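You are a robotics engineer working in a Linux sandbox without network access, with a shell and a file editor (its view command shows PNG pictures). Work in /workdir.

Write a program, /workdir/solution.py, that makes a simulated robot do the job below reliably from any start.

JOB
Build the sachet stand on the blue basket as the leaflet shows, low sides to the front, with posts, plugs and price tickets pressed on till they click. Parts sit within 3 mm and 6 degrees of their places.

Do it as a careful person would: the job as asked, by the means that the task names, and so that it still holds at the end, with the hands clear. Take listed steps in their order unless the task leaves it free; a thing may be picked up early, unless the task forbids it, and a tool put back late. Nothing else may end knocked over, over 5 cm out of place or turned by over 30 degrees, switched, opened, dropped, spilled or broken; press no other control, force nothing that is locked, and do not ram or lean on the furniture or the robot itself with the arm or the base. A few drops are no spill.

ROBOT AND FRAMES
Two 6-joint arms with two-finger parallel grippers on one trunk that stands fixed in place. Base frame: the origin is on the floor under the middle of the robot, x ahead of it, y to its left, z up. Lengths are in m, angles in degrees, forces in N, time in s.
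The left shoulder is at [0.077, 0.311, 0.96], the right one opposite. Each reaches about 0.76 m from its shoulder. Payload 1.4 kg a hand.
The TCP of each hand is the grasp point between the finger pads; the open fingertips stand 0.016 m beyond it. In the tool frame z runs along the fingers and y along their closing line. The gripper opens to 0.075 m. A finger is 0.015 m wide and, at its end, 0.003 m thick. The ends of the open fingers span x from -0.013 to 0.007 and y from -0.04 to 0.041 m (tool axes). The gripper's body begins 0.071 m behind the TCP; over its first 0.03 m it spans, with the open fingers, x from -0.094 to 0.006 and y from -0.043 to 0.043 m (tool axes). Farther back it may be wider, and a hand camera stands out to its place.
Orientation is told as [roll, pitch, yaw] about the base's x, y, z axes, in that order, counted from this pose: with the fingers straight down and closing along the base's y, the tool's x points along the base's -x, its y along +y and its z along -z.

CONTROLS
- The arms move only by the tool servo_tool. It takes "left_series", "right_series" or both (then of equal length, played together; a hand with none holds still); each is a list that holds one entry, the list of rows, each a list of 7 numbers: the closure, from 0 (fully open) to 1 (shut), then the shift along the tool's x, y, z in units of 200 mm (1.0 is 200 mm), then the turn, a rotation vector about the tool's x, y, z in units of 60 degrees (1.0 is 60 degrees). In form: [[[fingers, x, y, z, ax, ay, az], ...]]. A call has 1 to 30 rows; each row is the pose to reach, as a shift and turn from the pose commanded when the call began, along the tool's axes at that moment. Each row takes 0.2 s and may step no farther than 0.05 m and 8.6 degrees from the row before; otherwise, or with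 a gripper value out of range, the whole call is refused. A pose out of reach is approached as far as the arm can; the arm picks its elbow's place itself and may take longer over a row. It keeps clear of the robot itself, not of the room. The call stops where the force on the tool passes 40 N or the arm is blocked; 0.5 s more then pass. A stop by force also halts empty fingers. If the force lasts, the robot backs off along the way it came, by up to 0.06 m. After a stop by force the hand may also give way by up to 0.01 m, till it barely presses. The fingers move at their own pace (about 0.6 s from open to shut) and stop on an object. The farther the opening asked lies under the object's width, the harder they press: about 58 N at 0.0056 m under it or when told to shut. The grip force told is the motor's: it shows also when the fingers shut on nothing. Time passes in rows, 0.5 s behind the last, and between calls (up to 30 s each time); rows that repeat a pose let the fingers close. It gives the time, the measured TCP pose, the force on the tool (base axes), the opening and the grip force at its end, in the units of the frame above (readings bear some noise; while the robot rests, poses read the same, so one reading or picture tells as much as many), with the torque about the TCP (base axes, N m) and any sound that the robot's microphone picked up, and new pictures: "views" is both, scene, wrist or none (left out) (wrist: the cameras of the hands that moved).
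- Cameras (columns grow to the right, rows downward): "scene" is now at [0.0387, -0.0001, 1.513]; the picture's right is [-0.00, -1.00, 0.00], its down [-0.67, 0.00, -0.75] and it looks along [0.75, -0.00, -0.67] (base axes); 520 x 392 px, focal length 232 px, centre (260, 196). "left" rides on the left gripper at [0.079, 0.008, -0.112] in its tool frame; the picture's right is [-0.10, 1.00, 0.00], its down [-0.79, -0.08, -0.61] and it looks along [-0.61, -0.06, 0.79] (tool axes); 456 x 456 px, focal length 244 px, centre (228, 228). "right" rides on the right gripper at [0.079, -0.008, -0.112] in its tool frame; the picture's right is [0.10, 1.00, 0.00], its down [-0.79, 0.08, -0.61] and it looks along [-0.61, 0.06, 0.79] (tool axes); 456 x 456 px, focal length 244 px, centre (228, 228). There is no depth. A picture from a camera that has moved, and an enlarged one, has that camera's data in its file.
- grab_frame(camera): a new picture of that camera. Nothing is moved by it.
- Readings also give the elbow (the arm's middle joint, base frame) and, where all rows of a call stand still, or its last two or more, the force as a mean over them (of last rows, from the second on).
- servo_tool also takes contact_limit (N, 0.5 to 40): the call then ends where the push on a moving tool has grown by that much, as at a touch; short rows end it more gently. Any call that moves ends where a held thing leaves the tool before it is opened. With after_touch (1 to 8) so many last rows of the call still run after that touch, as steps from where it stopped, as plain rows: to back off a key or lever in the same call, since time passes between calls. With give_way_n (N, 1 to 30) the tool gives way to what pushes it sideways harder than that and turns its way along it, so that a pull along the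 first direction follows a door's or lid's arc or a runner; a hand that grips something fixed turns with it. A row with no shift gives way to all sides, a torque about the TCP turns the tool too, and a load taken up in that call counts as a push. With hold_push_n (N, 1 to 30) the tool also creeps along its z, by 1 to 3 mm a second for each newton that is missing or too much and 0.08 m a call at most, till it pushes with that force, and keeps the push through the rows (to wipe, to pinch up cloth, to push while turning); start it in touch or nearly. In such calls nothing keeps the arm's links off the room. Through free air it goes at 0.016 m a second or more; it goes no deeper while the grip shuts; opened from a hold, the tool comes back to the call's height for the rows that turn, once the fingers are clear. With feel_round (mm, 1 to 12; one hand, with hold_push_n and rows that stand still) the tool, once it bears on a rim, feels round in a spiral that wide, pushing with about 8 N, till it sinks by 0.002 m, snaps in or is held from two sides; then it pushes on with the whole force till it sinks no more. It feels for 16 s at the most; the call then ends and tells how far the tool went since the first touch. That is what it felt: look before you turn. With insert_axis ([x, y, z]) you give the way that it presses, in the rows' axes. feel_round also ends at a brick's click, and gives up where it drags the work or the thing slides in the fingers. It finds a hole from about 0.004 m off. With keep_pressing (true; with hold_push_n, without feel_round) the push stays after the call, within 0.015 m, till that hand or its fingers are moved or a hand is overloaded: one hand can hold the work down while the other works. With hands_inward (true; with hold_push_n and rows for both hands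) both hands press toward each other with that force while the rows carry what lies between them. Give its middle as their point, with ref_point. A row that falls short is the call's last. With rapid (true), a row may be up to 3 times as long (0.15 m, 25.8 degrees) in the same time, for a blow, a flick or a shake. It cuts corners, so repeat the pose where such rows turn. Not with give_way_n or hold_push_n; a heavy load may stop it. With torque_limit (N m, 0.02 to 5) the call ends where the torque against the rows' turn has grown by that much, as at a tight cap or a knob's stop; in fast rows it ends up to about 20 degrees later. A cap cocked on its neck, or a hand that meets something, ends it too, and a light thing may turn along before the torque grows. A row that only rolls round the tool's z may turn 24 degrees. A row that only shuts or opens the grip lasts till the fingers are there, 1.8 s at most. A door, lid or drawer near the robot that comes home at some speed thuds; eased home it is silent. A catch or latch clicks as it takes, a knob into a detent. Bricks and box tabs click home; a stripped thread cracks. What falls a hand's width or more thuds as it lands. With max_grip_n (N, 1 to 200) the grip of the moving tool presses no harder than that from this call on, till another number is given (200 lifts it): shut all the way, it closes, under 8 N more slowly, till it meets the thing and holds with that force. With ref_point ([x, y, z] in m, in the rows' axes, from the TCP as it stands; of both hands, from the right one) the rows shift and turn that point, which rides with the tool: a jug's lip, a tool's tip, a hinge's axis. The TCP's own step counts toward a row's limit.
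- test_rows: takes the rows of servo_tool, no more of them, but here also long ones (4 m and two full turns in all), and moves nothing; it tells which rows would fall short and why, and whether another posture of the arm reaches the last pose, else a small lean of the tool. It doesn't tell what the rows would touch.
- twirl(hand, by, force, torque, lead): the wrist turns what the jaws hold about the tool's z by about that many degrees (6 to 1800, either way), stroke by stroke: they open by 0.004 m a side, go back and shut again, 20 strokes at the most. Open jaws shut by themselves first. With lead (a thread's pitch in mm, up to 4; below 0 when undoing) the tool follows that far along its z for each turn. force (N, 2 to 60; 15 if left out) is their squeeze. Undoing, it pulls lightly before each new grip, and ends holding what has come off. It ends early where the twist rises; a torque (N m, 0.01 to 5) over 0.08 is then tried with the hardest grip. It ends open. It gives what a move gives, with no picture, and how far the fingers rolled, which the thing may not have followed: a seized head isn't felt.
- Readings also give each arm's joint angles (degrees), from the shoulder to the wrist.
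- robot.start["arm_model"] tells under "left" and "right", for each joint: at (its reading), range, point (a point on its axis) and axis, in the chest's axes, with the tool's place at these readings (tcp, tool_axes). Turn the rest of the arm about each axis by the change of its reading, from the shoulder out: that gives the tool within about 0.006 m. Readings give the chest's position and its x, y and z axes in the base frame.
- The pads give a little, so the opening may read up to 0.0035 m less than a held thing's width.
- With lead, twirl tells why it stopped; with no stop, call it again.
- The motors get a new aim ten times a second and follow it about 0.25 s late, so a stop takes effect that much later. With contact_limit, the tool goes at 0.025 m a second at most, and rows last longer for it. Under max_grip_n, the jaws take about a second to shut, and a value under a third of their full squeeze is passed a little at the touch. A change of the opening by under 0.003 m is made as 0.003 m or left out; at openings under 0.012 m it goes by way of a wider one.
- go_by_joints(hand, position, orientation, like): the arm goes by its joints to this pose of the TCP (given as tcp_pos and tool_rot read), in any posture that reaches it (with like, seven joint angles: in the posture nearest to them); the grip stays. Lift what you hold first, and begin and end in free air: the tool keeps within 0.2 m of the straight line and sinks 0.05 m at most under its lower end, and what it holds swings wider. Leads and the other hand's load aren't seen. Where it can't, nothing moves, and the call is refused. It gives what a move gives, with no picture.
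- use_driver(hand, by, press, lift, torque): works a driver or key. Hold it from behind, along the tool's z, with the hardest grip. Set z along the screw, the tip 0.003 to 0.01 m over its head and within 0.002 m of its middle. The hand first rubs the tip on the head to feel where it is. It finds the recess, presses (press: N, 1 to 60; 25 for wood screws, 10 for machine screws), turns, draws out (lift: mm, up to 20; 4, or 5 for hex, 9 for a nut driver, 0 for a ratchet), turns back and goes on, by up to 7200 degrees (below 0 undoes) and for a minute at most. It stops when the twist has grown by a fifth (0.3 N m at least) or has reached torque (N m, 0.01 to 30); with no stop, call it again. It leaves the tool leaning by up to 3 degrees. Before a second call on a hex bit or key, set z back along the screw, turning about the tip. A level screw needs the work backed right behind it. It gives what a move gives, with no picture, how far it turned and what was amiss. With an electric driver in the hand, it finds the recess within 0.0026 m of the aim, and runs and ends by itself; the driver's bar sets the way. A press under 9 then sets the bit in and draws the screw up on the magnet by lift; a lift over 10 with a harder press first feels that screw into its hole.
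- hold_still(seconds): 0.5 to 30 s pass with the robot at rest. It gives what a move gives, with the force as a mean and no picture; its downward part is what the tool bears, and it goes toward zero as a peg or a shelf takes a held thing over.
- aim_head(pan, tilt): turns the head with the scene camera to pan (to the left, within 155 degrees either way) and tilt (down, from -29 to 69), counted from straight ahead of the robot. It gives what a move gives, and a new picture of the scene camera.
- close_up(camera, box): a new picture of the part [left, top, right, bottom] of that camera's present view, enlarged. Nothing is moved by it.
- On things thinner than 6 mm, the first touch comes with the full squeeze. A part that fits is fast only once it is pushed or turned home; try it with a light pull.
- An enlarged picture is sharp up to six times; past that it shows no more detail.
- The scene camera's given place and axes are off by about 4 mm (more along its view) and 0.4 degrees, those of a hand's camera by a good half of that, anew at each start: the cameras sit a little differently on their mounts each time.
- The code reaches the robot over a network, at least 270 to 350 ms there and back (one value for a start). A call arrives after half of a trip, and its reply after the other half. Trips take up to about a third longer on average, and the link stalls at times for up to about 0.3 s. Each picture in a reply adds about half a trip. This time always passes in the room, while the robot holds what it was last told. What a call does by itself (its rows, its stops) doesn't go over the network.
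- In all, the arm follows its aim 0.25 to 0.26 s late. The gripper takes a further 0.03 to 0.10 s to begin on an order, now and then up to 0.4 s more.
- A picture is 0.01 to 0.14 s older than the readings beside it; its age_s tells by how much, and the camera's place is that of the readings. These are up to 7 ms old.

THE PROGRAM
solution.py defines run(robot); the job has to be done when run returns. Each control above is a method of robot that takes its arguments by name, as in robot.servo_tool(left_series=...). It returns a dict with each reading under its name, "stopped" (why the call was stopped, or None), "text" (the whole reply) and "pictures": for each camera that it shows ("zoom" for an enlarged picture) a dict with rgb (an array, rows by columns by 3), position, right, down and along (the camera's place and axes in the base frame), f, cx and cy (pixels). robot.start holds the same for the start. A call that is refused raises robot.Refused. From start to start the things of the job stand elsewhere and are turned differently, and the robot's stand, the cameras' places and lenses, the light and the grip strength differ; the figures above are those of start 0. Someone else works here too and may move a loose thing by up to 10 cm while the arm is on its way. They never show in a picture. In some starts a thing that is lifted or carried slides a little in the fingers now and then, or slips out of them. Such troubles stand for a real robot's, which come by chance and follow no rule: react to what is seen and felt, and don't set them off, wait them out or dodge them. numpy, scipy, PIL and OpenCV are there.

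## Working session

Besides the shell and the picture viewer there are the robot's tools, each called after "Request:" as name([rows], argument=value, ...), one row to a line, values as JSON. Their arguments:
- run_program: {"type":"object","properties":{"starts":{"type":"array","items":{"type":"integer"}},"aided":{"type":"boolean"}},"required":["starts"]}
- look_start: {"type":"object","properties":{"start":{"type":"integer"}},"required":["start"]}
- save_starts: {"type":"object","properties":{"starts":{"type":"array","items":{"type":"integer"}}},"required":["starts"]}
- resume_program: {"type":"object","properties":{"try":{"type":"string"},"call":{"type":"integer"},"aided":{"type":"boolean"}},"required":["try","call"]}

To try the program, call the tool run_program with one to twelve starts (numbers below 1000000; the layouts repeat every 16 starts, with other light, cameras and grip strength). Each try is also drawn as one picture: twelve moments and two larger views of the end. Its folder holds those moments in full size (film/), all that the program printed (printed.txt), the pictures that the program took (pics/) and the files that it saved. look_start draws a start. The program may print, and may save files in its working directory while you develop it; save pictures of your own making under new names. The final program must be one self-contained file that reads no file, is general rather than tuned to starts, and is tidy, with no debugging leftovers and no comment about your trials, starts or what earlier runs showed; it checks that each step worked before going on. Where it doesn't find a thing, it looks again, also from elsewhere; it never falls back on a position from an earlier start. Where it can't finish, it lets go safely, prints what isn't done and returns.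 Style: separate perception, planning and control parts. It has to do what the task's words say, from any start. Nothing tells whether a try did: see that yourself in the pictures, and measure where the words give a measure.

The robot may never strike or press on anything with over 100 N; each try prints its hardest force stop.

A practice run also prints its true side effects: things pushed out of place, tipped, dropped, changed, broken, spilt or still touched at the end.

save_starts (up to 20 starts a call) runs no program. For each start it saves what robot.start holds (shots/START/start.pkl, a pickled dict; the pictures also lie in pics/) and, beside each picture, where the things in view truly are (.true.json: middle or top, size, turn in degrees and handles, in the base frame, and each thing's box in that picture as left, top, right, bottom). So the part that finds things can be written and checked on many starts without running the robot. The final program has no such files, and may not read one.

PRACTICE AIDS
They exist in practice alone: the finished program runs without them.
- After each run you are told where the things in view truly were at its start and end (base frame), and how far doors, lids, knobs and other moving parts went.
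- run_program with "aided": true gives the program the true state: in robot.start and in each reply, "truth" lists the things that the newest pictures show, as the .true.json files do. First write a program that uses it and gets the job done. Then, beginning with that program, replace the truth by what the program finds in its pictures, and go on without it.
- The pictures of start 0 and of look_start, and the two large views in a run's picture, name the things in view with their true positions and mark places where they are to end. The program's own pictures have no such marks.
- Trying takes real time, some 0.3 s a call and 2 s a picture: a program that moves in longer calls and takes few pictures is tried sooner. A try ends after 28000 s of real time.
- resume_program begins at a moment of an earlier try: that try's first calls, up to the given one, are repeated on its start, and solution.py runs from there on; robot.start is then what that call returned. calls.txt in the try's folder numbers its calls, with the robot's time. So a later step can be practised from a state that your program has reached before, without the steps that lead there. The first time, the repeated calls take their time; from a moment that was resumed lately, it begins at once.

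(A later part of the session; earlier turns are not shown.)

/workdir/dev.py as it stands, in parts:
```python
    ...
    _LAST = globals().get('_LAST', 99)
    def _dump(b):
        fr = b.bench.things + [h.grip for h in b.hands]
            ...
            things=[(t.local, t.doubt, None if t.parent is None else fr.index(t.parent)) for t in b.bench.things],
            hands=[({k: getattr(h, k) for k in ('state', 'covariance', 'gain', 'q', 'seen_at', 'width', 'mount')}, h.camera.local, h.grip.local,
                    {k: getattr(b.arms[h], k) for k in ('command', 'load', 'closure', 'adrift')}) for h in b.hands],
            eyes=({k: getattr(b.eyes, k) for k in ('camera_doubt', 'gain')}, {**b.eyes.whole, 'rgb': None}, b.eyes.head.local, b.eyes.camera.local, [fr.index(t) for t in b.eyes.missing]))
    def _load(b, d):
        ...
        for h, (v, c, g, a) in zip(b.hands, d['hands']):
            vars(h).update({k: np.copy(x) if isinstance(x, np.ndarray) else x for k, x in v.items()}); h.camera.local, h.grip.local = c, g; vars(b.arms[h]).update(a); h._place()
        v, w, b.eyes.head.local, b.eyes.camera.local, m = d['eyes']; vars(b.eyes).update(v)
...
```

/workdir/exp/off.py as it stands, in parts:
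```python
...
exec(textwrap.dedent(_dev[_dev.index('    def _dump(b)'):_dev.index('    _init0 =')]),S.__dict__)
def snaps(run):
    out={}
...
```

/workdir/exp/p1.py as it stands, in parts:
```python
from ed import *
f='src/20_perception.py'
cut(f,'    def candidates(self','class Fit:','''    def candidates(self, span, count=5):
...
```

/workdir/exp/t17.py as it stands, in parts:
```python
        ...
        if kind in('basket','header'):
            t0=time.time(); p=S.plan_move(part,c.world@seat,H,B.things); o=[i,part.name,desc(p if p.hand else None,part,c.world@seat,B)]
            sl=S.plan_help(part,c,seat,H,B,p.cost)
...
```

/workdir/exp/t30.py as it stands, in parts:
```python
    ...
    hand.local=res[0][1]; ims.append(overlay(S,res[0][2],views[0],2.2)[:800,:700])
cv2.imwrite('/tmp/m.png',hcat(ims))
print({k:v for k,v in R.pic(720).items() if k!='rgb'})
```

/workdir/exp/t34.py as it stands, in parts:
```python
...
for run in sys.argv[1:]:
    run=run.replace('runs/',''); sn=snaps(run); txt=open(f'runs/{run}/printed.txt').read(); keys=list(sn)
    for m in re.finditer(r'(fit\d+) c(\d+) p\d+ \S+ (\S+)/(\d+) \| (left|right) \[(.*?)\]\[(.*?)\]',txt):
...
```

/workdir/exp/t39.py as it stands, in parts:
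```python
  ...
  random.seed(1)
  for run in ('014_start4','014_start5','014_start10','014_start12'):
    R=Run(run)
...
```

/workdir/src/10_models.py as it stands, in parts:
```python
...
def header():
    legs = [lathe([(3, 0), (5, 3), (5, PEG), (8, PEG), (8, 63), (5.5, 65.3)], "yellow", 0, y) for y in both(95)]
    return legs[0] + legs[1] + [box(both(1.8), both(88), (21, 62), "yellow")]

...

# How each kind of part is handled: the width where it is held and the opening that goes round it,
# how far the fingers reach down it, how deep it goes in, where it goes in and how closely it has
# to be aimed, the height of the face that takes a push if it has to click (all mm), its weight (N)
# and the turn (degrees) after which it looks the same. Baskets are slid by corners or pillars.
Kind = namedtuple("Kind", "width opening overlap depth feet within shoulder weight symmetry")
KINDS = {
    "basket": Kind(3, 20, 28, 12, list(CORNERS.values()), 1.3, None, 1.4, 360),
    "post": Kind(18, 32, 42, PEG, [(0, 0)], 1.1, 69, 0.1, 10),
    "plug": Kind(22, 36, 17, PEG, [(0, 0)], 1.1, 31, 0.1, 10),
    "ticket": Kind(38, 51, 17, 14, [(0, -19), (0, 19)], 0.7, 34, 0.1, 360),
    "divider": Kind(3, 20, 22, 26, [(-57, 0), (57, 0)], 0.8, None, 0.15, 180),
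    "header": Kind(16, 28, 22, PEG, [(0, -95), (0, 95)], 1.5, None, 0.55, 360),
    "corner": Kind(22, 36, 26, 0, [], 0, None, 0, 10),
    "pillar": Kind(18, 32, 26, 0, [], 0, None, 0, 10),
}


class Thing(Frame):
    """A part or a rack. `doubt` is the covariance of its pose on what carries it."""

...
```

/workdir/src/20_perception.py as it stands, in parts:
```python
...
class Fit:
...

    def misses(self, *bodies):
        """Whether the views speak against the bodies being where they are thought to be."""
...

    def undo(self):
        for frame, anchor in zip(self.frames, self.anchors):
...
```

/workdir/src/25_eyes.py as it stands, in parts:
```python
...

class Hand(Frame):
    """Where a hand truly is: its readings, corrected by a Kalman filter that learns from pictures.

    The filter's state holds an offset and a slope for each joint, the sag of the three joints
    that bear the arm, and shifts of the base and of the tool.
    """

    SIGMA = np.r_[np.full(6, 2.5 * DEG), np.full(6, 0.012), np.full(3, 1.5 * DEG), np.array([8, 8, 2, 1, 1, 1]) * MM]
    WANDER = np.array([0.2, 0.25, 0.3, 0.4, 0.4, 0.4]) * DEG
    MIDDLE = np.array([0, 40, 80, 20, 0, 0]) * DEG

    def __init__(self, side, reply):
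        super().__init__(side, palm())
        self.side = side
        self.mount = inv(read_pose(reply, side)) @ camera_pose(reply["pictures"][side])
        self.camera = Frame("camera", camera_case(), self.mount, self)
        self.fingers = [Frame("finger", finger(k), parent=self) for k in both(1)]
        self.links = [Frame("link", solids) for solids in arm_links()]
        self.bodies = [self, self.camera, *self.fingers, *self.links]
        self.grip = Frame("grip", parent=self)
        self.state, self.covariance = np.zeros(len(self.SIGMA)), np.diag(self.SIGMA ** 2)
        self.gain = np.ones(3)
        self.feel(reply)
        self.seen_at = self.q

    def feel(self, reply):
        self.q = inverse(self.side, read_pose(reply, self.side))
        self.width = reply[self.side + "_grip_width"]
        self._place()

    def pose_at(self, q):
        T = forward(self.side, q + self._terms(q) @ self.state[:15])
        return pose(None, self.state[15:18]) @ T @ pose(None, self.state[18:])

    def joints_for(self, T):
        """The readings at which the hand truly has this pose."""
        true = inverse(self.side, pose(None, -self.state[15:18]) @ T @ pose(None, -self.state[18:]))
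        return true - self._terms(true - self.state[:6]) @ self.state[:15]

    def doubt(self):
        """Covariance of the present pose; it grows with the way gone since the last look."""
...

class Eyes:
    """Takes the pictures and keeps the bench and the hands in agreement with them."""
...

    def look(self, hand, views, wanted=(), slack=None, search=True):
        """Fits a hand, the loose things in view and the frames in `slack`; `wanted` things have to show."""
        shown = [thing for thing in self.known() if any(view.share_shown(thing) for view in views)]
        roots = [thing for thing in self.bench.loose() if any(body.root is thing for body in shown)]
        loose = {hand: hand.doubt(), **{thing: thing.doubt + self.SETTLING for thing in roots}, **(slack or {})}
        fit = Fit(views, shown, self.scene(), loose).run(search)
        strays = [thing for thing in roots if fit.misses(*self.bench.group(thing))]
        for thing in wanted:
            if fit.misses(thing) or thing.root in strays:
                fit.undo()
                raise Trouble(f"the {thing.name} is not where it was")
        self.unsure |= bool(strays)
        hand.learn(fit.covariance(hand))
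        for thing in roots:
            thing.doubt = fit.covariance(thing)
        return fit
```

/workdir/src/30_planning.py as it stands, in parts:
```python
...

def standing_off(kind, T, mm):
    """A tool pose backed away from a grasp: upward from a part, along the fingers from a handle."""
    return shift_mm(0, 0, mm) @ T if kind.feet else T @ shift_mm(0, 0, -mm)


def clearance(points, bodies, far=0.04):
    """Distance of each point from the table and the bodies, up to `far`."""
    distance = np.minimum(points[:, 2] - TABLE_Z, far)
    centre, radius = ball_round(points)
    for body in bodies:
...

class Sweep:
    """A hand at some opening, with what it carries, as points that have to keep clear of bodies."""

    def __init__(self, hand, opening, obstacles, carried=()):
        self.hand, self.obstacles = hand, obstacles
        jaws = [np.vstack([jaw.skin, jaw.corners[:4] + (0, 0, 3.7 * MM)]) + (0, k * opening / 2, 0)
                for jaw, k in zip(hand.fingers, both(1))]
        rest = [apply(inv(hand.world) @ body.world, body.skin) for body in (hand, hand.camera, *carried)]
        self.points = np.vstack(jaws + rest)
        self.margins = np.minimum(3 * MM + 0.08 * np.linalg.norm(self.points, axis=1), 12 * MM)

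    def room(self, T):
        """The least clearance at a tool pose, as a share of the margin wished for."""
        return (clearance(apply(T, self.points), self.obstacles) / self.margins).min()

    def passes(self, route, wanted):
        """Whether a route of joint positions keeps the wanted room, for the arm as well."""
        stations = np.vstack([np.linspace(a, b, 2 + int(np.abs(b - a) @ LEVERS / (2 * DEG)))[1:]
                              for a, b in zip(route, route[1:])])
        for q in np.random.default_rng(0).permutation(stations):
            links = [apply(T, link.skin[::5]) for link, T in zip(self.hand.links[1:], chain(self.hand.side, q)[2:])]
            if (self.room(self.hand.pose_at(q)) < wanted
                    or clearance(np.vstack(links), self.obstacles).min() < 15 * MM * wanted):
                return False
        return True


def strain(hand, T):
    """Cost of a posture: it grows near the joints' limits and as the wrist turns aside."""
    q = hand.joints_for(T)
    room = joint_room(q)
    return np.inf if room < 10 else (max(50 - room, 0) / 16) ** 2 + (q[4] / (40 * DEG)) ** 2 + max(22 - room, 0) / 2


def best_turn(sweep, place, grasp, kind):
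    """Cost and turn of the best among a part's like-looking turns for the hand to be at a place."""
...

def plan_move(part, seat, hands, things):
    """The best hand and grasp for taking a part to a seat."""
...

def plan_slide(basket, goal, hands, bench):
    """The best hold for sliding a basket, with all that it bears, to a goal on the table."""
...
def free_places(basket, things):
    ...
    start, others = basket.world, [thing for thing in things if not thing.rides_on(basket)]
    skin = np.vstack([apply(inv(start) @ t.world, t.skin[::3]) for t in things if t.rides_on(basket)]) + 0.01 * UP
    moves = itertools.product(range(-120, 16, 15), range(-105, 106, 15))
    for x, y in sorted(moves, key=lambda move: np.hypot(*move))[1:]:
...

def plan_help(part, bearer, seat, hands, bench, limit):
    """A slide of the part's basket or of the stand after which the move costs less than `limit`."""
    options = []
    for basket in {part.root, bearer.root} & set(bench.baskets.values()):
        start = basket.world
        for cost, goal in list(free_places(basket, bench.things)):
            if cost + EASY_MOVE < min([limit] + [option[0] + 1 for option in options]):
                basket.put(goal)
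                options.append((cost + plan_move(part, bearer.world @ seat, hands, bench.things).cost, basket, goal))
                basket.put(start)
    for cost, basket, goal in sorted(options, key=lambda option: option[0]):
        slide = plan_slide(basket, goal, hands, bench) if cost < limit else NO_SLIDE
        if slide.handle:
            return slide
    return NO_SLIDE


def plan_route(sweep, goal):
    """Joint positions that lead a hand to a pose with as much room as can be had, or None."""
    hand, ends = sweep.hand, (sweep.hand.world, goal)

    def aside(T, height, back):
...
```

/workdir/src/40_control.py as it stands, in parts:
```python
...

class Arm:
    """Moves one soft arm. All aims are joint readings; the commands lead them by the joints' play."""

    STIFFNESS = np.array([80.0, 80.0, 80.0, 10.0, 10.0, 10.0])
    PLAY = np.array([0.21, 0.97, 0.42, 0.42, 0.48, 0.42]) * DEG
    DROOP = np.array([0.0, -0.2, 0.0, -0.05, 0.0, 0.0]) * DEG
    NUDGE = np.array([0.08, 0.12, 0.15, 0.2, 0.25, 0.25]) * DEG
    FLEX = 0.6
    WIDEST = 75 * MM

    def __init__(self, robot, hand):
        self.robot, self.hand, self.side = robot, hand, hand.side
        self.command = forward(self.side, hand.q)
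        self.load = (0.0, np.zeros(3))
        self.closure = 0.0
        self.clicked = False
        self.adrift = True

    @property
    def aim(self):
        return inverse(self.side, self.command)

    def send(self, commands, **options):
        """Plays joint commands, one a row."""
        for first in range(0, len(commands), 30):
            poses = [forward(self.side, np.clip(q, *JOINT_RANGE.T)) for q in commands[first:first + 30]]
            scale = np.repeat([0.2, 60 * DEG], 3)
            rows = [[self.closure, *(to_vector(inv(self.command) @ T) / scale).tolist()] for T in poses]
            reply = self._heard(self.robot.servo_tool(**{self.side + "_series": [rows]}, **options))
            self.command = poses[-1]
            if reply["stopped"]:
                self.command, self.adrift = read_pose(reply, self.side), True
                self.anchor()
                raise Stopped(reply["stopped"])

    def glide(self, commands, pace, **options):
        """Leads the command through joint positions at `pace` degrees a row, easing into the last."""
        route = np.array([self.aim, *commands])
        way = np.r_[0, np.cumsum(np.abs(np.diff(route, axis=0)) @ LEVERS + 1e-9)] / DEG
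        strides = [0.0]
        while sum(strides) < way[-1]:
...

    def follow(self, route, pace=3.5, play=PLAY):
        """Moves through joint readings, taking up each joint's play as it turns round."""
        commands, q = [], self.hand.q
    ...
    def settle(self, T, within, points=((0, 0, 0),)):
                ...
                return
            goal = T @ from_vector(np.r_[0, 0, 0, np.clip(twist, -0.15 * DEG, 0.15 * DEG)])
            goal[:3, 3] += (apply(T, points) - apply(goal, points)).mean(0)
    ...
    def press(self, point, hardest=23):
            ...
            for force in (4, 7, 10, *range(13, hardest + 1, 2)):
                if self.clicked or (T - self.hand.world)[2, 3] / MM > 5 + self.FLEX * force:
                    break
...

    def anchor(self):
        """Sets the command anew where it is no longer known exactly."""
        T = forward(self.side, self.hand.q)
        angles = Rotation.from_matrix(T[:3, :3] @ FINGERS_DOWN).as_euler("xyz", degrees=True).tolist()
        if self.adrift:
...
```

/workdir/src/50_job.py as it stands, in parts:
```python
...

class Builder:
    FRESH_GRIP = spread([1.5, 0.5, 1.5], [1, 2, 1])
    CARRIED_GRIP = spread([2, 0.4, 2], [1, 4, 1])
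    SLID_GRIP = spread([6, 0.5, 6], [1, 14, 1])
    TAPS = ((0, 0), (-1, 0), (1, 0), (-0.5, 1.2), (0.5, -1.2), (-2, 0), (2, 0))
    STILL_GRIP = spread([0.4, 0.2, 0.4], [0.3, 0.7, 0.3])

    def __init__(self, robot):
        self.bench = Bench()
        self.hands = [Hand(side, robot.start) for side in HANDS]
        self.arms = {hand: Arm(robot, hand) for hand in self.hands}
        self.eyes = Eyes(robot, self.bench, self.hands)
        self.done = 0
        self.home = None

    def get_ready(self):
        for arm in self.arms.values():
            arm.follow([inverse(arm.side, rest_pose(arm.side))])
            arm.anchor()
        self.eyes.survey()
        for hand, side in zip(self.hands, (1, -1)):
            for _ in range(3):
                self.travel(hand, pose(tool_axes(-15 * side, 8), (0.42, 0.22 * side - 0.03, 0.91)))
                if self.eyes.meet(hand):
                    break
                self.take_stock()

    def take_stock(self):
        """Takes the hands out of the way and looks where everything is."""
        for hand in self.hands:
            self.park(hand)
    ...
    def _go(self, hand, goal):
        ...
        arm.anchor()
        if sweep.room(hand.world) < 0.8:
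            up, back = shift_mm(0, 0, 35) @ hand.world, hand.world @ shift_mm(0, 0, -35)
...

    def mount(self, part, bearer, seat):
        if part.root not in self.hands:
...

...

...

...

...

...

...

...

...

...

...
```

```bash
cd /workdir && cat > exp/p2.py <<'E'
from ed import *
f='src/25_eyes.py'
cut(f,'class Hand(Frame):','class Eyes:','''class Hand(Frame):
    """Where a hand truly is: its joint angles, corrected by a Kalman filter that learns from pictures.

    The filter's state holds an offset and a slope for each joint, a small motion of the whole arm
    about the middle of the table and a small motion of the tool.
    """

    SIGMA = np.r_[np.full(6, 2.5 * DEG), np.full(6, 0.006), np.sqrt(np.diag(spread([15, 5, 4], [0.4, 0.8, 0.1]))),
                  np.sqrt(np.diag(spread(1.5, 0.2)))]
    WANDER = np.array([0.2, 0.25, 0.3, 0.4, 0.4, 0.4]) * DEG
    MIDDLE = np.array([0, 40, 80, 20, 0, 0]) * DEG
    PIVOT = on_table(0.6, 0, 0)

    def __init__(self, side, reply):
        super().__init__(side, palm())
        self.side = side
        mount = inv(read_pose(reply, side)) @ camera_pose(reply["pictures"][side])
        self.camera = Frame("camera", camera_case(), mount, self)
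        self.fingers = [Frame("finger", finger(k), parent=self) for k in both(1)]
        self.links = [Frame("link", solids) for solids in arm_links()]
        self.bodies = [self, self.camera, *self.fingers, *self.links]
        self.grip = Frame("grip", parent=self)
        self.gain = np.ones(3)
        self.q = self.seen_at = inverse(side, read_pose(reply, side))
        self.width = reply[side + "_grip_width"]
        self.covariance = np.diag(self.SIGMA ** 2)
        self._believe(np.zeros(24))
        self.learn(spread(9, 3.5))

    def pose_at(self, q):
        return self.base @ forward(self.side, q + self._errors(q)) @ self.tool

    def links_at(self, q):
        return [self.base @ T for T in chain(self.side, q + self._errors(q))[1:4]]

    def joints_for(self, T):
        """The joint angles at which the hand truly has this pose."""
        true = inverse(self.side, inv(self.base) @ T @ inv(self.tool))
        return true - self._errors(true - self._errors(true))

    def moved(self, q, width):
        self.q, self.width, self.local = q, width, self.pose_at(q)
        for link, T in zip(self.links, self.links_at(q)):
            link.local = T
        for jaw, k in zip(self.fingers, both(1)):
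            jaw.local = pose(None, (0, k * width / 2, 0))

    def doubt(self):
        """Covariance of the present pose; it grows with the way gone since the last look."""
        way = np.linalg.norm(self.q - self.seen_at) / (40 * DEG)
        self.covariance[:6, :6] += np.diag(self.WANDER ** 2) * np.clip(way, 0.1, 1.0)
        self.seen_at = self.q
        return self._effect() @ self.covariance @ self._effect().T

    def learn(self, left_over):
        """Takes in the pose to which a fit has moved this frame, with its covariance."""
        seen, effect = self.local, self._effect()
        before = effect @ self.covariance @ effect.T
        gain = self.covariance @ effect.T @ np.linalg.inv(before)
        for _ in range(3):
            self._believe(self.state + gain @ to_vector(inv(self.pose_at(self.q)) @ seen))
        self.covariance -= gain @ (before - left_over) @ gain.T

    def _believe(self, state):
        self.state, self.tool = state, from_vector(state[18:])
        self.base = self.PIVOT @ from_vector(state[12:18]) @ inv(self.PIVOT)
        self.moved(self.q, self.width)

    def _errors(self, q):
        return self.state[:6] + self.state[6:12] * (q - self.MIDDLE)

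    def _effect(self):
        """Motion of the hand along and about its own axes per unit of the state."""
        J, T = jacobian(self.side, self.q + self._errors(self.q)), inv(self.PIVOT) @ self.pose_at(self.q)
        back = T[:3, :3].T
        whole = np.block([[back, back @ np.cross(np.eye(3), T[:3, 3]).T], [0 * back, back]])
        return np.c_[J, J * (self.q - self.MIDDLE), whole, np.eye(6)]


''')
cut(f,'    def look(self',None,'''    def look(self, hand, views, wanted=(), slack=None, search=True):
        """Fits a hand, the loose things in view and the frames in `slack`; `wanted` things have to show."""
        shown = [thing for thing in self.known() if any(view.share_shown(thing) for view in views)]
        roots = [thing for thing in self.bench.loose() if any(body.root is thing for body in shown)]
        loose = {hand: hand.doubt(), **{thing: thing.doubt + self.SETTLING for thing in roots}, **(slack or {})}
        fit = Fit(views, shown, self.scene(), loose).run(search)
        if fit.support()[0] < 0.72 or any(fit.doubts(thing) for thing in wanted):
            bystanders = set(roots) - {thing.root for thing in wanted}
            fit = fit.or_wider({frame: doubt * (1 if frame in bystanders else 12) for frame, doubt in loose.items()})
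        strays = [thing for thing in roots if fit.misses(*self.bench.group(thing))]
        self.unsure |= bool(strays)
        lost = [thing for thing in wanted if fit.misses(thing) or thing.root in strays]
        if lost:
            fit.undo()
            raise Trouble(f"the {lost[0].name} is not where it was")
        hand.learn(fit.covariance(hand))
        for thing in roots:
            thing.doubt = fit.covariance(thing)
        return fit


''')
f='src/20_perception.py'
cut(f,'    def misses(self','    def undo(','''    def doubts(self, *bodies):
        share, expected = self.support(*bodies)
        return (0.72 - share) * expected > 3

    def misses(self, *bodies):
        """Whether the views speak against the bodies being where they are thought to be."""
        share, expected = self.support(*bodies)
        return (0.58 - share) * expected > 12

    def or_wider(self, loose):
        """Fits again with more freedom; the better fit is kept and returned."""
        found = [frame.local for frame in self.frames]
        self.undo()
        wider = Fit(self.views, self.bodies, self.scene, loose).run().run()
        if wider.support()[0] > self.support()[0] + 0.02:
            return wider
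        for frame, local in zip(self.frames, found):
            frame.local = local
        return self

''')
sub('src/30_planning.py','''            links = [apply(T, link.skin[::5]) for link, T in zip(self.hand.links[1:], chain(self.hand.side, q)[2:])]
''','''            links = [apply(T, link.skin[::5]) for link, T in zip(self.hand.links, self.hand.links_at(q))][1:]
''')
sub('src/10_models.py','(8, 63), (5.5, 65.3)','(8, 63), (5, 66)')
sub('src/10_models.py','(21, 62)','(22, 62)')
sub('dev.py',"'seen_at', 'width', 'mount')","'seen_at', 'width')")
sub('dev.py',"vars(b.arms[h]).update(a); h._place()","vars(b.arms[h]).update(a); _restore(h)")
sub('dev.py',"    def _dump(b):","    def _restore(h): h._believe(h.state)\n    def _dump(b):")
sub('exp/off.py','def snaps(run):','''OLD=lib(*sorted(glob.glob('/workdir/bak/src_014/[012]*.py')))
def _restore(h):
    if len(h.state)==24: return h._believe(h.state)
    o=OLD.Hand.__new__(OLD.Hand); o.side=h.side; o.state=h.state; T=o.pose_at(h.q)
    h._believe(np.r_[o._terms(h.q)@o.state[:15],np.zeros(6),o.state[15:18],0,0,0,o.state[18:],0,0,0]); h.covariance=np.diag((S.Hand.SIGMA*.05)**2)
S._restore=_restore
def snaps(run):''')
E
./py exp/p2.py; cat > exp/t41.py <<'E'
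from off import *
import time
R=Run(sys.argv[1]); key=sys.argv[2]
b=R.builder(key); h,V=R.views(b,key); T0=h.world.copy()
part=[t for t in b.bench.things if t.name==sys.argv[3]]
t=time.time(); fit=b.eyes.look(h,V,part); print(time.time()-t,fit.support(),fit.support(*part),S.to_vector(S.inv(T0)@h.world)*np.repeat([1e3,57.3],3))
cv2.imwrite('/tmp/m.png',np.hstack([overlay(S,fit,v,1.5) for v in V][:1]))
E
./py exp/t41.py 014_start1 fit147 "yellow header"; grep -n "def overlay" -A12 tools.py
```

```text
2.8458540439605713 (np.float64(0.7153284671532847), 274) (np.float64(0.8365384615384616), 104) [ 8.97 -6.04  0.93  0.71  1.13 -0.43]
36:def overlay(S,fit,view,k=2,crop=None,gamma=0.8):
37-    im=(255*(np.clip(view.rgb,0,255)[:,:,::-1]/255)**gamma).astype(np.uint8)
38-    im=cv2.resize(im,None,fx=k,fy=k,interpolation=cv2.INTER_CUBIC)
39-    for e,h in fit.matches:
40-        if e.view is view:
41-            uv=(view.project(S.apply(e.body.world,e.points))[0]+0.5)*k-0.5
42-            for q,ok in zip(uv,h): cv2.circle(im,(int(q[0]*16),int(q[1]*16)),16,(255,255,0) if ok else (255,0,255),-1,cv2.LINE_AA,4)
43-    if crop: im=im[int(crop[1]*k):int(crop[3]*k),int(crop[0]*k):int(crop[2]*k)]
44-    return im
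```

View /tmp/m.png

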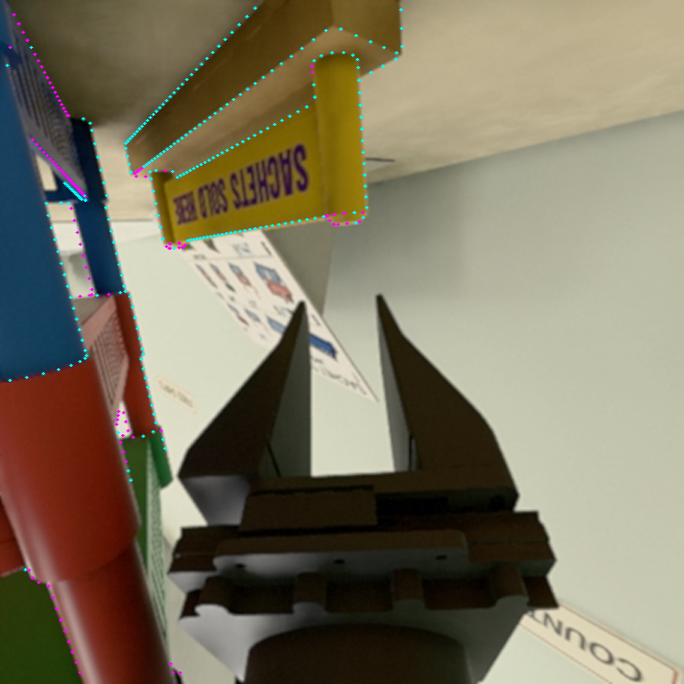

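```bash
cd /workdir && cat > exp/t42.py <<'E'
from off import *
ims=[]
for run,key in (('014_start1','fit147'),('014_start1','fit148'),('014_start5',None),('014_start4',None)):
    R=Run(run)
    if key is None:
        ks=list(R.snaps); txt=open(f'runs/{run}/printed.txt').read(); i=txt.index('yellow header tilt'); key=txt[txt.index('fit',i):][:6]
    b=R.builder(key); h,V=R.views(b,key); T0=h.world.copy()
    part=[t for t in b.bench.things if t.kind=='header'][0]
    for k in range(3):
        fit=S.Fit(V,b.eyes.known(),b.eyes.scene(),{h:S.spread(10,1.5),part.root:S.spread([3,3,0],[0,0,1]),b.bench.stand:S.spread([1,1,0],[0,0,.5])}).run(k==0)
        print(run,key,np.round(fit.support(),2),np.round(fit.support(part),2),S.to_vector(S.inv(T0)@h.world)*np.repeat([1e3,57.3],3))
    c=V[0].project(S.apply(part.world,(0,.095*(1 if h.side=='left' else -1),.04)))[0].astype(int)
    c=np.clip(c,(70,80),(386,376))
    ims.append(overlay(S,fit,V[0],3,(c[0]-60,c[1]-80,c[0]+60,c[1]+80)))
cv2.imwrite('/tmp/m.png',np.hstack(ims))
E
./py exp/t42.py
```

```text
014_start1 fit147 [  0.71 275.  ] [  0.84 104.  ] [10.16 -7.33 -2.51 -0.15  1.07 -0.7 ]
014_start1 fit147 [  0.71 274.  ] [  0.86 104.  ] [10.   -7.59 -2.26 -0.19  1.09 -0.71]
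014_start1 fit147 [  0.71 275.  ] [  0.84 104.  ] [10.14 -7.37 -2.47 -0.16  1.08 -0.71]
014_start1 fit148 [  0.66 327.  ] [  0.86 107.  ] [ 3.58 -4.44 -3.24 -0.55  0.27 -0.36]
014_start1 fit148 [  0.66 327.  ] [  0.86 107.  ] [ 3.61 -4.41 -3.24 -0.55  0.26 -0.36]
014_start1 fit148 [  0.66 328.  ] [  0.85 107.  ] [ 3.61 -4.41 -3.24 -0.55  0.26 -0.36]
014_start5 fit173 [  0.91 267.  ] [  0.93 114.  ] [-0.07 -0.29  4.46 -0.13  0.16 -0.26]
014_start5 fit173 [  0.91 267.  ] [  0.94 113.  ] [-0.1  -0.45  4.54  0.05  0.16 -0.21]
014_start5 fit173 [  0.92 266.  ] [  0.94 113.  ] [-0.13 -0.61  4.62  0.2   0.16 -0.14]
014_start4 fit191 [  0.95 214.  ] [ 0.98 96.  ] [ 2.26  1.25 -2.16 -0.16  0.12  0.01]
014_start4 fit191 [  0.95 214.  ] [ 0.98 96.  ] [ 2.26  1.29 -2.16 -0.17  0.12  0.  ]
014_start4 fit191 [  0.95 214.  ] [ 0.98 96.  ] [ 2.26  1.33 -2.17 -0.19  0.12 -0.01]
```

View /tmp/m.png

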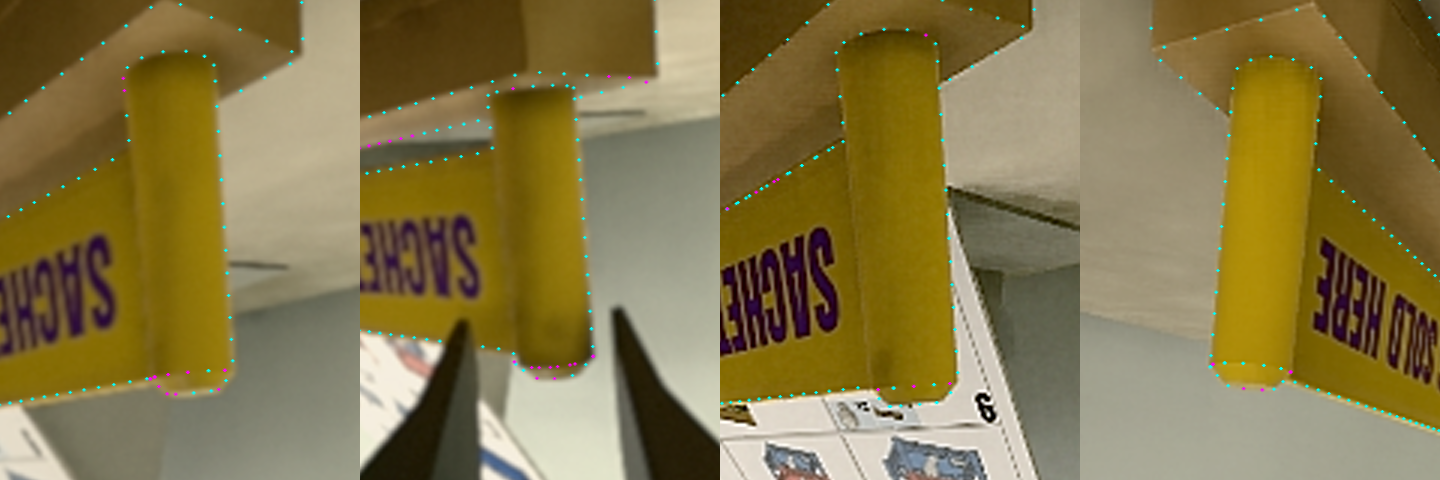

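```bash
cd /workdir && cat > exp/p3.py <<'E'
from ed import *
f='src/30_planning.py'
cut(f,'class Sweep:','def strain(','''class Sweep:
    """An arm with its hand at some opening and what it carries, as points that have to keep clear of bodies.

    The obstacles that ride on the thing `shunned` are given a wider berth.
    """

    def __init__(self, hand, opening, obstacles, carried=(), shunned=None):
        self.hand, self.obstacles = hand, obstacles
        self.shunned = [body for body in obstacles if body.root is shunned]
        jaws = [np.vstack([jaw.skin, jaw.corners[:4] + (0, 0, 3.7 * MM)]) + (0, k * opening / 2, 0)
                for jaw, k in zip(hand.fingers, both(1))]
        rest = [apply(inv(hand.world) @ body.world, body.skin) for body in (hand, hand.camera, *carried)]
        self.points = np.vstack(jaws + rest)
        self.margins = np.minimum(3 * MM + 0.08 * np.linalg.norm(self.points, axis=1), 12 * MM)

    def hand_room(self, T):
        """The hand's least clearance at a pose, as a share of the margin wished for."""
        points = apply(T, self.points)
        gaps = [points[:, 2] - TABLE_Z, clearance(points, self.obstacles), clearance(points, self.shunned) - 12 * MM]
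        return (gaps / self.margins).min()

    def room(self, T):
        places = self.hand.links_at(self.hand.joints_for(T))
        points = np.vstack([apply(place, link.skin[::5]) for link, place in zip(self.hand.links, places)][1:])
        gap = min(points[:, 2].min() - TABLE_Z, clearance(points, self.obstacles).min())
        return min(self.hand_room(T), gap / (15 * MM))

    def passes(self, route, wanted):
        """Whether a route of joint positions keeps the wanted room."""
        stations = np.vstack([np.linspace(a, b, 2 + int(np.abs(b - a) @ LEVERS / (2 * DEG)))[1:]
                              for a, b in zip(route, route[1:])])
        return all(self.room(self.hand.pose_at(q)) >= wanted for q in np.random.default_rng(0).permutation(stations))


''')
sub(f,'''    """Distance of each point from the table and the bodies, up to `far`."""
    distance = np.minimum(points[:, 2] - TABLE_Z, far)
''','''    """Distance of each point from the bodies, up to `far`."""
    distance = np.full(len(points), far)
''')
sub(f,"if t.rides_on(basket)]) + 0.01 * UP","if t.rides_on(basket)])")
sub(f,"range(-120, 16, 15), range(-105, 106, 15)","range(-120, 16, 15), range(-165, 166, 15)")
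cut(f,'def standing_off','def clearance','''def standing_off(kind, T, mm):
    """A tool pose backed away from a grasp: first along the fingers, as far as the kind needs it, then upward."""
    return shift_mm(0, 0, max(mm - kind.back, 0)) @ T @ shift_mm(0, 0, -min(mm, kind.back))


''')
cut(f,'def plan_move(','def plan_slide(','''def plan_move(part, seat, hands, things, stand):
    """The best hand and grasp for taking a part to a seat."""
    kind, best = KINDS[part.kind], NO_PLAN
    others = [thing for thing in things if not thing.rides_on(part)]
    for hand in hands:
        at_source = Sweep(hand, kind.opening * MM, others, shunned=None if part.root is stand else stand)
        at_seat, on_part = (Sweep(hand, kind.opening * MM, bodies) for bodies in (others, [part]))
        for cost, grasp in sorted(grasps(part.kind), key=lambda option: option[0]):
            if cost >= best.cost:
                break
            taking, source_turn = best_turn(at_source, part.world, grasp, kind)
            if cost + taking < best.cost and on_part.hand_room(part.world @ grasp @ shift_mm(0, 0, -4)) > 0.3:
                putting, seat_turn = best_turn(at_seat, seat, grasp, kind)
                best = cheapest([best, Plan(cost + taking + putting, hand, grasp, source_turn, seat_turn)])
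    return best


''')
cut(f,'def plan_help(','def plan_route(','''def plan_help(part, bearer, seat, hands, bench, limit):
    """A slide of the part's basket or of the stand after which the move costs less than `limit`."""
    options, least = [], EASY_MOVE
    if part.kind == "header":
        least = plan_move(part, bearer.world @ seat, hands, bench.group(part.root), bench.stand).cost
    for basket in {part.root, bearer.root} & set(bench.baskets.values()):
        start = basket.world
        for cost, goal in list(free_places(basket, bench.things)):
            if cost + least < min([limit] + [option[0] + 1 for option in options]):
                basket.put(goal)
                cost += plan_move(part, bearer.world @ seat, hands, bench.things, bench.stand).cost
                basket.put(start)
                options.append((cost, basket, goal))
    for cost, basket, goal in sorted(options, key=lambda option: option[0]):
        slide = plan_slide(basket, goal, hands, bench) if cost < limit else NO_SLIDE
        if slide.handle:
            return slide
    return NO_SLIDE


''')
f='src/10_models.py'
cut(f,'# How each kind of part is handled','class Thing(','''# How each kind of part is handled: the width where it is held and the opening that goes round it,
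# how far the fingers reach over it and how much of that way they come lengthwise, how deep it goes in,
# where it goes in and how closely it has to be aimed, the height of the face that takes a push if it
# has to click (all mm), its weight (N) and the turn (degrees) after which it looks the same.
# Baskets are slid by their corners or pillars.
Kind = namedtuple("Kind", "width opening overlap back depth feet within shoulder weight symmetry")
KINDS = {
    "basket": Kind(3, 20, 28, 0, 12, list(CORNERS.values()), 1.3, None, 1.4, 360),
    "post": Kind(18, 32, 42, 0, PEG, [(0, 0)], 1.1, 69, 0.1, 10),
    "plug": Kind(22, 36, 17, 0, PEG, [(0, 0)], 1.1, 31, 0.1, 10),
    "ticket": Kind(38, 51, 17, 0, CLIP, [(0, -19), (0, 19)], 0.7, 34, 0.1, 360),
    "divider": Kind(3, 20, 22, 0, 26, [(-57, 0), (57, 0)], 0.8, None, 0.15, 180),
    "header": Kind(16, 28, 28, 12, PEG, [(0, -95), (0, 95)], 1.2, None, 0.55, 360),
    "corner": Kind(22, 36, 26, 60, 0, [], 0, None, 0, 10),
    "pillar": Kind(18, 32, 26, 60, 0, [], 0, None, 0, 10),
}


''')
f='src/40_control.py'
cut(f,'class Arm:','    def glide(','''class Arm:
    """Moves one soft arm. All aims are joint angles; the commands lead them by the joints' play."""

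    STIFFNESS = np.array([76.0, 76.0, 76.0, 9.5, 9.5, 9.5])
    PLAY = np.array([0.31, 1.02, 0.44, 0.44, 0.51, 0.44]) * DEG
    DROOP = np.array([0.0, -0.2, 0.0, -0.05, 0.0, 0.0]) * DEG
    NUDGE = np.array([0.06, 0.12, 0.15, 0.2, 0.25, 0.25]) * DEG
    BACKLASH = np.array([0.1, 0, 0, 0, 0, 0]) * DEG
    FLEX = 0.055
    WIDEST = 75 * MM

    def __init__(self, robot, hand):
        self.robot, self.hand, self.side = robot, hand, hand.side
        self.partner = None
        self.command, self.adrift = forward(self.side, hand.q), True
        self.motors, self.lag = hand.q, np.zeros(6)
        self.load = (0.0, np.zeros(3))
        self.closure = 0.0
        self.clicked = False

    @property
    def aim(self):
        return inverse(self.side, self.command)

    def send(self, commands, **options):
        """Plays joint commands, one a row. A stop leaves the commands of both arms adrift."""
        self.anchor()
        for first in range(0, len(commands), 30):
            batch = np.clip(commands[first:first + 30], *JOINT_RANGE.T)
            steps = [to_vector(inv(self.command) @ forward(self.side, q)) for q in batch]
            rows = [[self.closure, *(step / np.repeat([0.2, 60 * DEG], 3)).tolist()] for step in steps]
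            try:
                reply = self.robot.servo_tool(**{self.side + "_series": [rows]}, **options)
            except self.robot.Refused as refusal:
                raise Stopped(f"a move was refused: {refusal}") from refusal
            if reply["stopped"]:
                self.adrift = self.partner.adrift = True
                self._take_in(reply, [inverse(self.side, read_pose(reply, self.side))])
                raise Stopped(reply["stopped"])
            self._take_in(reply, batch)

    def anchor(self):
        """Sets the command anew where it is no longer known exactly."""
        if self.adrift:
            T = forward(self.side, self.hand.q)
            angles = Rotation.from_matrix(T[:3, :3] @ FINGERS_DOWN).as_euler("xyz", degrees=True).tolist()
            with contextlib.suppress(self.robot.Refused):
                reply = self.robot.go_by_joints(hand=self.side, position=T[:3, 3].tolist(), orientation=angles)
                self._take_in(reply, [self.hand.q])
                self.adrift = bool(reply["stopped"])

    def _take_in(self, reply, commands):
        """Reads a reply. The links lag behind the motors by their flex and their backlash."""
        motors = inverse(self.side, read_pose(reply, self.side))
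        went = motors - self.motors
        for q in commands:
            went = np.where(np.abs(commands[-1] - q) > DEG, commands[-1] - q, went)
        self.lag = np.clip(self.lag + 0.7 * went, -self.BACKLASH, self.BACKLASH)
        self.motors, self.command = motors, forward(self.side, commands[-1])
        self.hand.moved(motors - self.lag - self.FLEX * (commands[-1] - motors), reply[self.side + "_grip_width"])
        self.clicked |= "snap" in str(reply.get("heard"))

''')
sub(f,'''    def follow(self, route, pace=3.5, play=PLAY):
        """Moves through joint readings,''','''    def follow(self, route, pace=3.5, play=PLAY):
        """Moves through joint positions,''')
cut(f,'''
    def anchor(self):
        """Sets the command anew where it is no longer known exactly."""
        T = forward''',None,'\n\n')
sub(f,'> 5 + self.FLEX * force','> 5 + 0.4 * force')
sub(f,'''            goal = T @ from_vector(np.r_[0, 0, 0, np''','''            self.adrift |= attempt == 5 and worst > 4
            goal = T @ from_vector(np.r_[0, 0, 0, np''')
sub('dev.py',"('command', 'load', 'closure', 'adrift')","('command', 'load', 'closure', 'adrift', 'motors', 'lag')")
E
./py exp/p3.py; grep -n "go_by_joints" runs/014_start4/calls.txt | head -5 | cut -c1-250; ./py -c "
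import pickle
st,L=pickle.load(open('runs/014_start4/log.pkl','rb'))
for i,(n,kw,r) in enumerate(L):
    if n=='go_by_joints' or r['stopped']: print(i,n,r['time'],r['stopped'],r['text'][:200].replace('\n',' | '))
"
```

```text
2:2 4.8 s go_by_joints
5:5 14.2 s go_by_joints
388:388 894.1 s go_by_joints
1 go_by_joints 4.8 None time: 4.8 | left_tcp_pos: [0.2878, 0.4497, 1.0024] | left_tool_rot: [0.1, -14.9, 0.1] | left_force: [-0.2, -0.1, 0.1] | left_wrist_torque: [-0.03, -0.01, -0.01] | left_grip_width: 0.0749 | left_grasp_force: 0.1 | l
4 go_by_joints 14.2 None time: 14.2 | left_tcp_pos: [0.2878, 0.4497, 1.0025] | left_tool_rot: [0.1, -14.9, 0.1] | left_force: [0.6, 0.6, -0.4] | left_wrist_torque: [0.01, 0.0, -0.01] | left_grip_width: 0.0749 | left_grasp_force: 0.1 | left
386 servo_tool 893.1 stopped in row 5 (right hand): the arm was blocked (hand on something outside); the commanded pose is now the measured one time: 893.1 | left_tcp_pos: [0.2933, 0.442, 1.0032] | left_tool_rot: [-2.2, -10.5, 3.2] | left_force: [0.4, 0.3, 0.5] | left_wrist_torque: [0.03, 0.02, 0.02] | left_grip_width: 0.0204 | left_grasp_force: 0.0 | left
387 go_by_joints 894.1 None time: 894.1 | left_tcp_pos: [0.2933, 0.4419, 1.0032] | left_tool_rot: [-2.2, -10.5, 3.2] | left_force: [1.5, 0.3, -0.7] | left_wrist_torque: [-0.01, 0.03, 0.01] | left_grip_width: 0.0204 | left_grasp_force: 0.0 | l
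```

```bash
cd /workdir && grep -h -B8 "width 0.00[0-4]" runs/014_*/printed.txt | grep -o "width 0.00[0-4][0-9]*" | sort | uniq -c | tr '\n' ' '; cat > exp/p4.py <<'E'
from ed import *
f='src/50_job.py'
cut(f,'class Builder:','    def take_stock(','''class Builder:
    STILL_GRIP = spread([0.4, 0.2, 0.4], [0.3, 0.7, 0.3])
    FRESH_GRIP = spread([1.5, 0.5, 1.5], [1.2, 2, 1.2])
    CARRIED_GRIP = spread([2, 0.5, 2], [2, 4, 2])
    TAPS = ((0, 0), (-1, 0), (1, 0), (-0.5, 1.2), (0.5, -1.2), (-2, 0), (2, 0))

    def __init__(self, robot):
        self.bench = Bench()
        self.hands = [Hand(side, robot.start) for side in HANDS]
        self.arms = {hand: Arm(robot, hand) for hand in self.hands}
        for arm, partner in itertools.permutations(self.arms.values()):
            arm.partner = partner
        self.eyes = Eyes(robot, self.bench, self.hands)
        self.done = 0
        self.home = self.source = self.seat_turn = None

    def get_ready(self):
        for arm in self.arms.values():
            arm.follow([inverse(arm.side, rest_pose(arm.side))])
        self.eyes.survey()
        for hand in self.hands:
            self.insist(self.meet, hand)

    def meet(self, hand):
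        side = 1 if hand.side == "left" else -1
        self.travel(hand, pose(tool_axes(-15 * side, 8), (0.42, 0.22 * side - 0.03, 0.91)))
        if not self.eyes.meet(hand):
            raise Trouble(f"the {hand.side} hand's camera does not show the kit")

''')
sub(f,'''        arm.anchor()
        if sweep.room''','''        if sweep.room''')
cut(f,'    def mount(','    def put_stand_back(','''    def mount(self, part, bearer, seat):
        def best_plan():
            return plan_move(part, bearer.world @ seat, self.hands, self.eyes.known(), self.bench.stand)

        for thing in {part.root, bearer.root} & self.eyes.missing:
            raise Trouble(f"the {thing.name} was not found")
        if part.root not in self.hands:
            plan = best_plan()
            if plan.cost > 2 * EASY_MOVE:
                slide = plan_help(part, bearer, seat, self.hands, self.bench, plan.cost)
                if slide.handle:
                    self.slide(slide)
                    plan = best_plan()
            if plan is NO_PLAN:
                raise Trouble(f"no hand can take the {part.name}")
            part.local = part.local @ plan.source_turn
            self.seat_turn = plan.seat_turn
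            self.pick(plan.hand, part, plan.grasp)
        self.place(part.root, part, bearer, seat @ self.seat_turn)

''')
sub(f,'''        self.eyes.look(hand, self.close_views(hand, basket))''','''        self.eyes.look(hand, self.close_views(hand, basket), [basket])''')
sub(f,'''        eyes.look(hand, [eyes.hand_view(hand)], search=False)
        arm.settle(at(0), 1.0)''','''        eyes.look(hand, [eyes.hand_view(hand)], [part], search=False)
        arm.settle(at(0), 1.0)''')
cut(f,'    def pick(','    def close_views(','''    def pick(self, hand, part, grasp):
        arm, kind, eyes = self.arms[hand], KINDS[part.kind], self.eyes
        self.take_hold(hand, part, grasp)
        self.source = Frame("source", local=part.local, parent=part.parent)
        hand.grip.local = np.eye(4)
        part.attach(hand.grip)
        part.local[1, 3] -= (part.local @ grasp)[1, 3]
        eyes.look(hand, [eyes.hand_view(hand)], slack={hand.grip: self.FRESH_GRIP}, search=False)
        arm.load = (kind.weight, apply(inv(hand.world) @ part.world, part.ball[0]))
        start = hand.world
        for rise in (8, kind.depth + 4, kind.depth + 30):
            arm.line(shift_mm(0, 0, rise) @ start)
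        eyes.look(hand, self.close_views(hand, part), [part], {hand.grip: self.CARRIED_GRIP})

''')
cut(f,'    def place(','    def tamp(','''    def place(self, hand, part, bearer, seat):
        """Puts a held part in its seat. It has to click there or, if it is not of that kind, be seen to sit."""
        arm, kind = self.arms[hand], KINDS[part.kind]
        arm.clicked = False
        self.insert(hand, part, bearer, seat)
        if kind.shoulder:
            arm.press(apply(inv(hand.world), part.world[:3, 3]))
        self.release(hand, part, bearer, seat)
        if not arm.clicked:
            self.eyes.look(hand, self.close_views(hand, part), [part], {part: spread([1, 1, 4], 2)})
            miss = to_vector(inv(seat) @ part.local)
            if kind.shoulder:
                self.tamp(hand, part)
                if not arm.clicked:
                    raise Trouble(f"the {part.name} did not click")
            elif np.linalg.norm(miss[:3]) > 2.5 * MM or np.linalg.norm(miss[3:5]) > 4 * DEG:
                raise Trouble(f"the {part.name} does not sit in its place")
        part.local = seat.copy()

    def release(self, hand, part, bearer, seat):
        arm, kind = self.arms[hand], KINDS[part.kind]
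        arm.load = (0.0, np.zeros(3))
        arm.relax()
        arm.fingers(kind.opening * MM)
        part.parent, part.local = bearer, seat.copy()
        arm.shift((0, 0, kind.overlap + 16))

    def insert(self, hand, part, bearer, seat):
        """Lowers a held part into its seat; where it lands on a rim, it is lifted and aimed a little aside."""
        arm, kind, eyes = self.arms[hand], KINDS[part.kind], self.eyes
        feet = np.array([(x, y, 0) for x, y in kind.feet]) * MM
        way_in, aim = {"divider": (-6, 0.5), "ticket": (0, -0.3)}.get(part.kind, (0, 0))

        def held():
            return inv(hand.world) @ part.world

        def at(*mm):
            return bearer.world @ shift_mm(*mm) @ seat @ inv(held())

        def offset():
            return (apply(inv(bearer.world), part.world[:3, 3]) - seat[:3, 3]) / MM

        def entered():
            return offset()[2] < kind.depth - 4.5

        self.travel(hand, at(way_in, 0, kind.depth + 28))
        eyes.look(hand, [eyes.hand_view(hand)], [part, bearer], {hand.grip: self.CARRIED_GRIP})
        arm.line(at(way_in, 0, kind.depth + 10))
        for x, y in self.TAPS:
            eyes.look(hand, self.close_views(hand, part), [part, bearer], {hand.grip: self.FRESH_GRIP}, search=False)
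            arm.settle(at(x + aim, y, kind.depth + 3.5), kind.within, apply(held(), feet))
            for way in (7, 4, 3):
                if not entered():
                    arm.shift((0, 0, -way), 0.5)
            if not entered() and offset()[2] < kind.depth - 1.2:
                arm.bear(hand.world, -6 * UP, apply(held(), (0, inv(held())[1, 3], 0)))
            if entered():
                break
            arm.relax()
            arm.line(at(0, 0, kind.depth + 8))
        else:
            raise Trouble(f"the {part.name} does not find its way in")
        for left in (12, 2.5, 4.5):
            if offset()[2] > left:
                arm.shift((0, 0, -min(offset()[2] - 0.5, 12)), 0.7)
        if offset()[2] > 7:
            raise Trouble(f"the {part.name} sticks on its way in")
        for _ in range(3 if kind.shoulder and not arm.clicked else 0):
            eyes.look(hand, [eyes.hand_view(hand)], slack={hand.grip: self.STILL_GRIP}, search=False)
            x, y, z = offset()
            if abs(x) > 3.5 or abs(z) > 7:
                raise Trouble(f"the {part.name} went down beside its place")
            if part.kind != "ticket" or abs(y) < 1.5:
                break
            arm.settle(at(x, 0, z + 1), 0.8)

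''')
sub(f,'arm.shift((0, 0, 20))','arm.shift((0, 0, 30))')
E
./py exp/p4.py; sed -i 's/H,B.things)/H,B.things,B.stand)/g' exp/t14.py exp/t17.py; (time ./py exp/t17.py 0 1 2 3 4 5 6 7) > /tmp/a.txt 2>&1 & (./py exp/t17.py 10 12 8 9 11 13 14 15) > /tmp/b.txt 2>&1; wait; cat /tmp/a.txt /tmp/b.txt
```

```text
      6 width 0.0019       5 width 0.002       5 width 0.0021       3 width 0.0022       6 width 0.0024       2 width 0.0025       4 width 0.0026 Traceback (most recent call last):
  File "/workdir/exp/t17.py", line 20, in <module>
    h=p.hand; T=part.world@p.grasp; h.q=h.joints_for(T); h._place(); part.attach(h.grip)
                                                         ^^^^^^^^
AttributeError: 'Hand' object has no attribute '_place'

real	0m12.028s
user	0m11.045s
sys	0m0.096s
Traceback (most recent call last):
  File "/workdir/exp/t17.py", line 20, in <module>
    h=p.hand; T=part.world@p.grasp; h.q=h.joints_for(T); h._place(); part.attach(h.grip)
                                                         ^^^^^^^^
AttributeError: 'Hand' object has no attribute '_place'
```

```bash
cd /workdir && sed -i 's/h._place()/h.moved(h.q,h.width)/g' exp/t17.py; (time timeout 560 ./py exp/t17.py 0 1 2 3 4 5) > /tmp/a.txt 2>&1 & (timeout 560 ./py exp/t17.py 10 12 8 9 14 15) > /tmp/b.txt 2>&1; wait; cat /tmp/a.txt /tmp/b.txt | sed 's/basket //; s/yellow //'
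```

```text
0 red l60/16(12:0.8,67:2.3) slide red basket [-30.   0.] left y-95 32 2.0 l56/5 11s route 4 0.4s
0 green r48/2 2s route 4 0.3s
0 header NONE slide blue [-30.  60.] left y95 68 4.0 r68/9(24:1.4,61:2.3) hd35 y-102 82s route 4 0.5s
1 red l36/7 2s route 4 0.3s
1 green r48/1 2s route 4 0.2s
1 header NONE slide blue [-30.  45.] right y95 68 3.9 r68/8 hd40 y-102 108s route 4 0.3s
2 red l60/6 2s route 4 0.3s
2 green r56/3 2s route 4 0.3s
2 header NONE slide blue [-30.  60.] left y95 68 4.1 r70/7 hd45 y-102 137s route 4 0.2s
3 red l40/1 2s route 4 0.8s
3 green r44/1 1s route 4 0.2s
3 header r68/11(27:1.5,58:2.3) hd29 y-101 2s route 4 0.4s
4 red l60/14(13:0.8,58:2.3) slide red basket [-30.   0.] left y95 56 3.1 l56/5 11s route 4 0.5s
4 green r44/1 1s route 4 0.3s
4 header NONE slide blue [15. 60.] left y95 68 4.1 r68/6 hd50 y-102 48s route 4 0.4s
5 red l44/2 2s route 4 0.3s
5 green r48/2 2s route 4 0.2s

real	9m20.047s
user	8m48.417s
sys	0m1.285s
10 red l52/2 2s route 4 0.3s
10 green r44/1 2s route 4 0.3s
10 header NONE slide blue [ -30. -105.] left y95 68 3.6 l72/13(22:0.5,29:2.3) hd-50 y102 77s route 4 0.3s
12 red l48/2 2s route 4 0.3s
12 green r44/1 1s route 4 0.3s
12 header r72/23(19:0.5,75:2.3) hd20 y-99 1s route 4 0.9s
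8 red l48/3 2s route 4 0.3s
8 green r48/2 2s route 4 0.3s
8 header NONE slide blue [-30.  45.] left y95 68 4.6 r68/7 hd44 y-102 163s route 4 0.3s
9 red l52/2 2s route 4 0.3s
9 green r44/1 2s route 4 0.2s
9 header NONE slide blue [ 0. 75.] left y95 68 4.5 r68/13(24:1.5,56:2.3) hd25 y-100 74s route 6 1.5s
14 red l52/3 2s route 4 0.4s
14 green r48/1 2s route 4 0.3s
14 header NONE slide blue [-15.  75.] right y95 68 4.0 r70/11(28:1.0,45:2.3) hd29 y-101 76s route 4 0.3s
15 red l56/3 3s route 4 0.4s
15 green r44/1 2s route 4 0.4s
```

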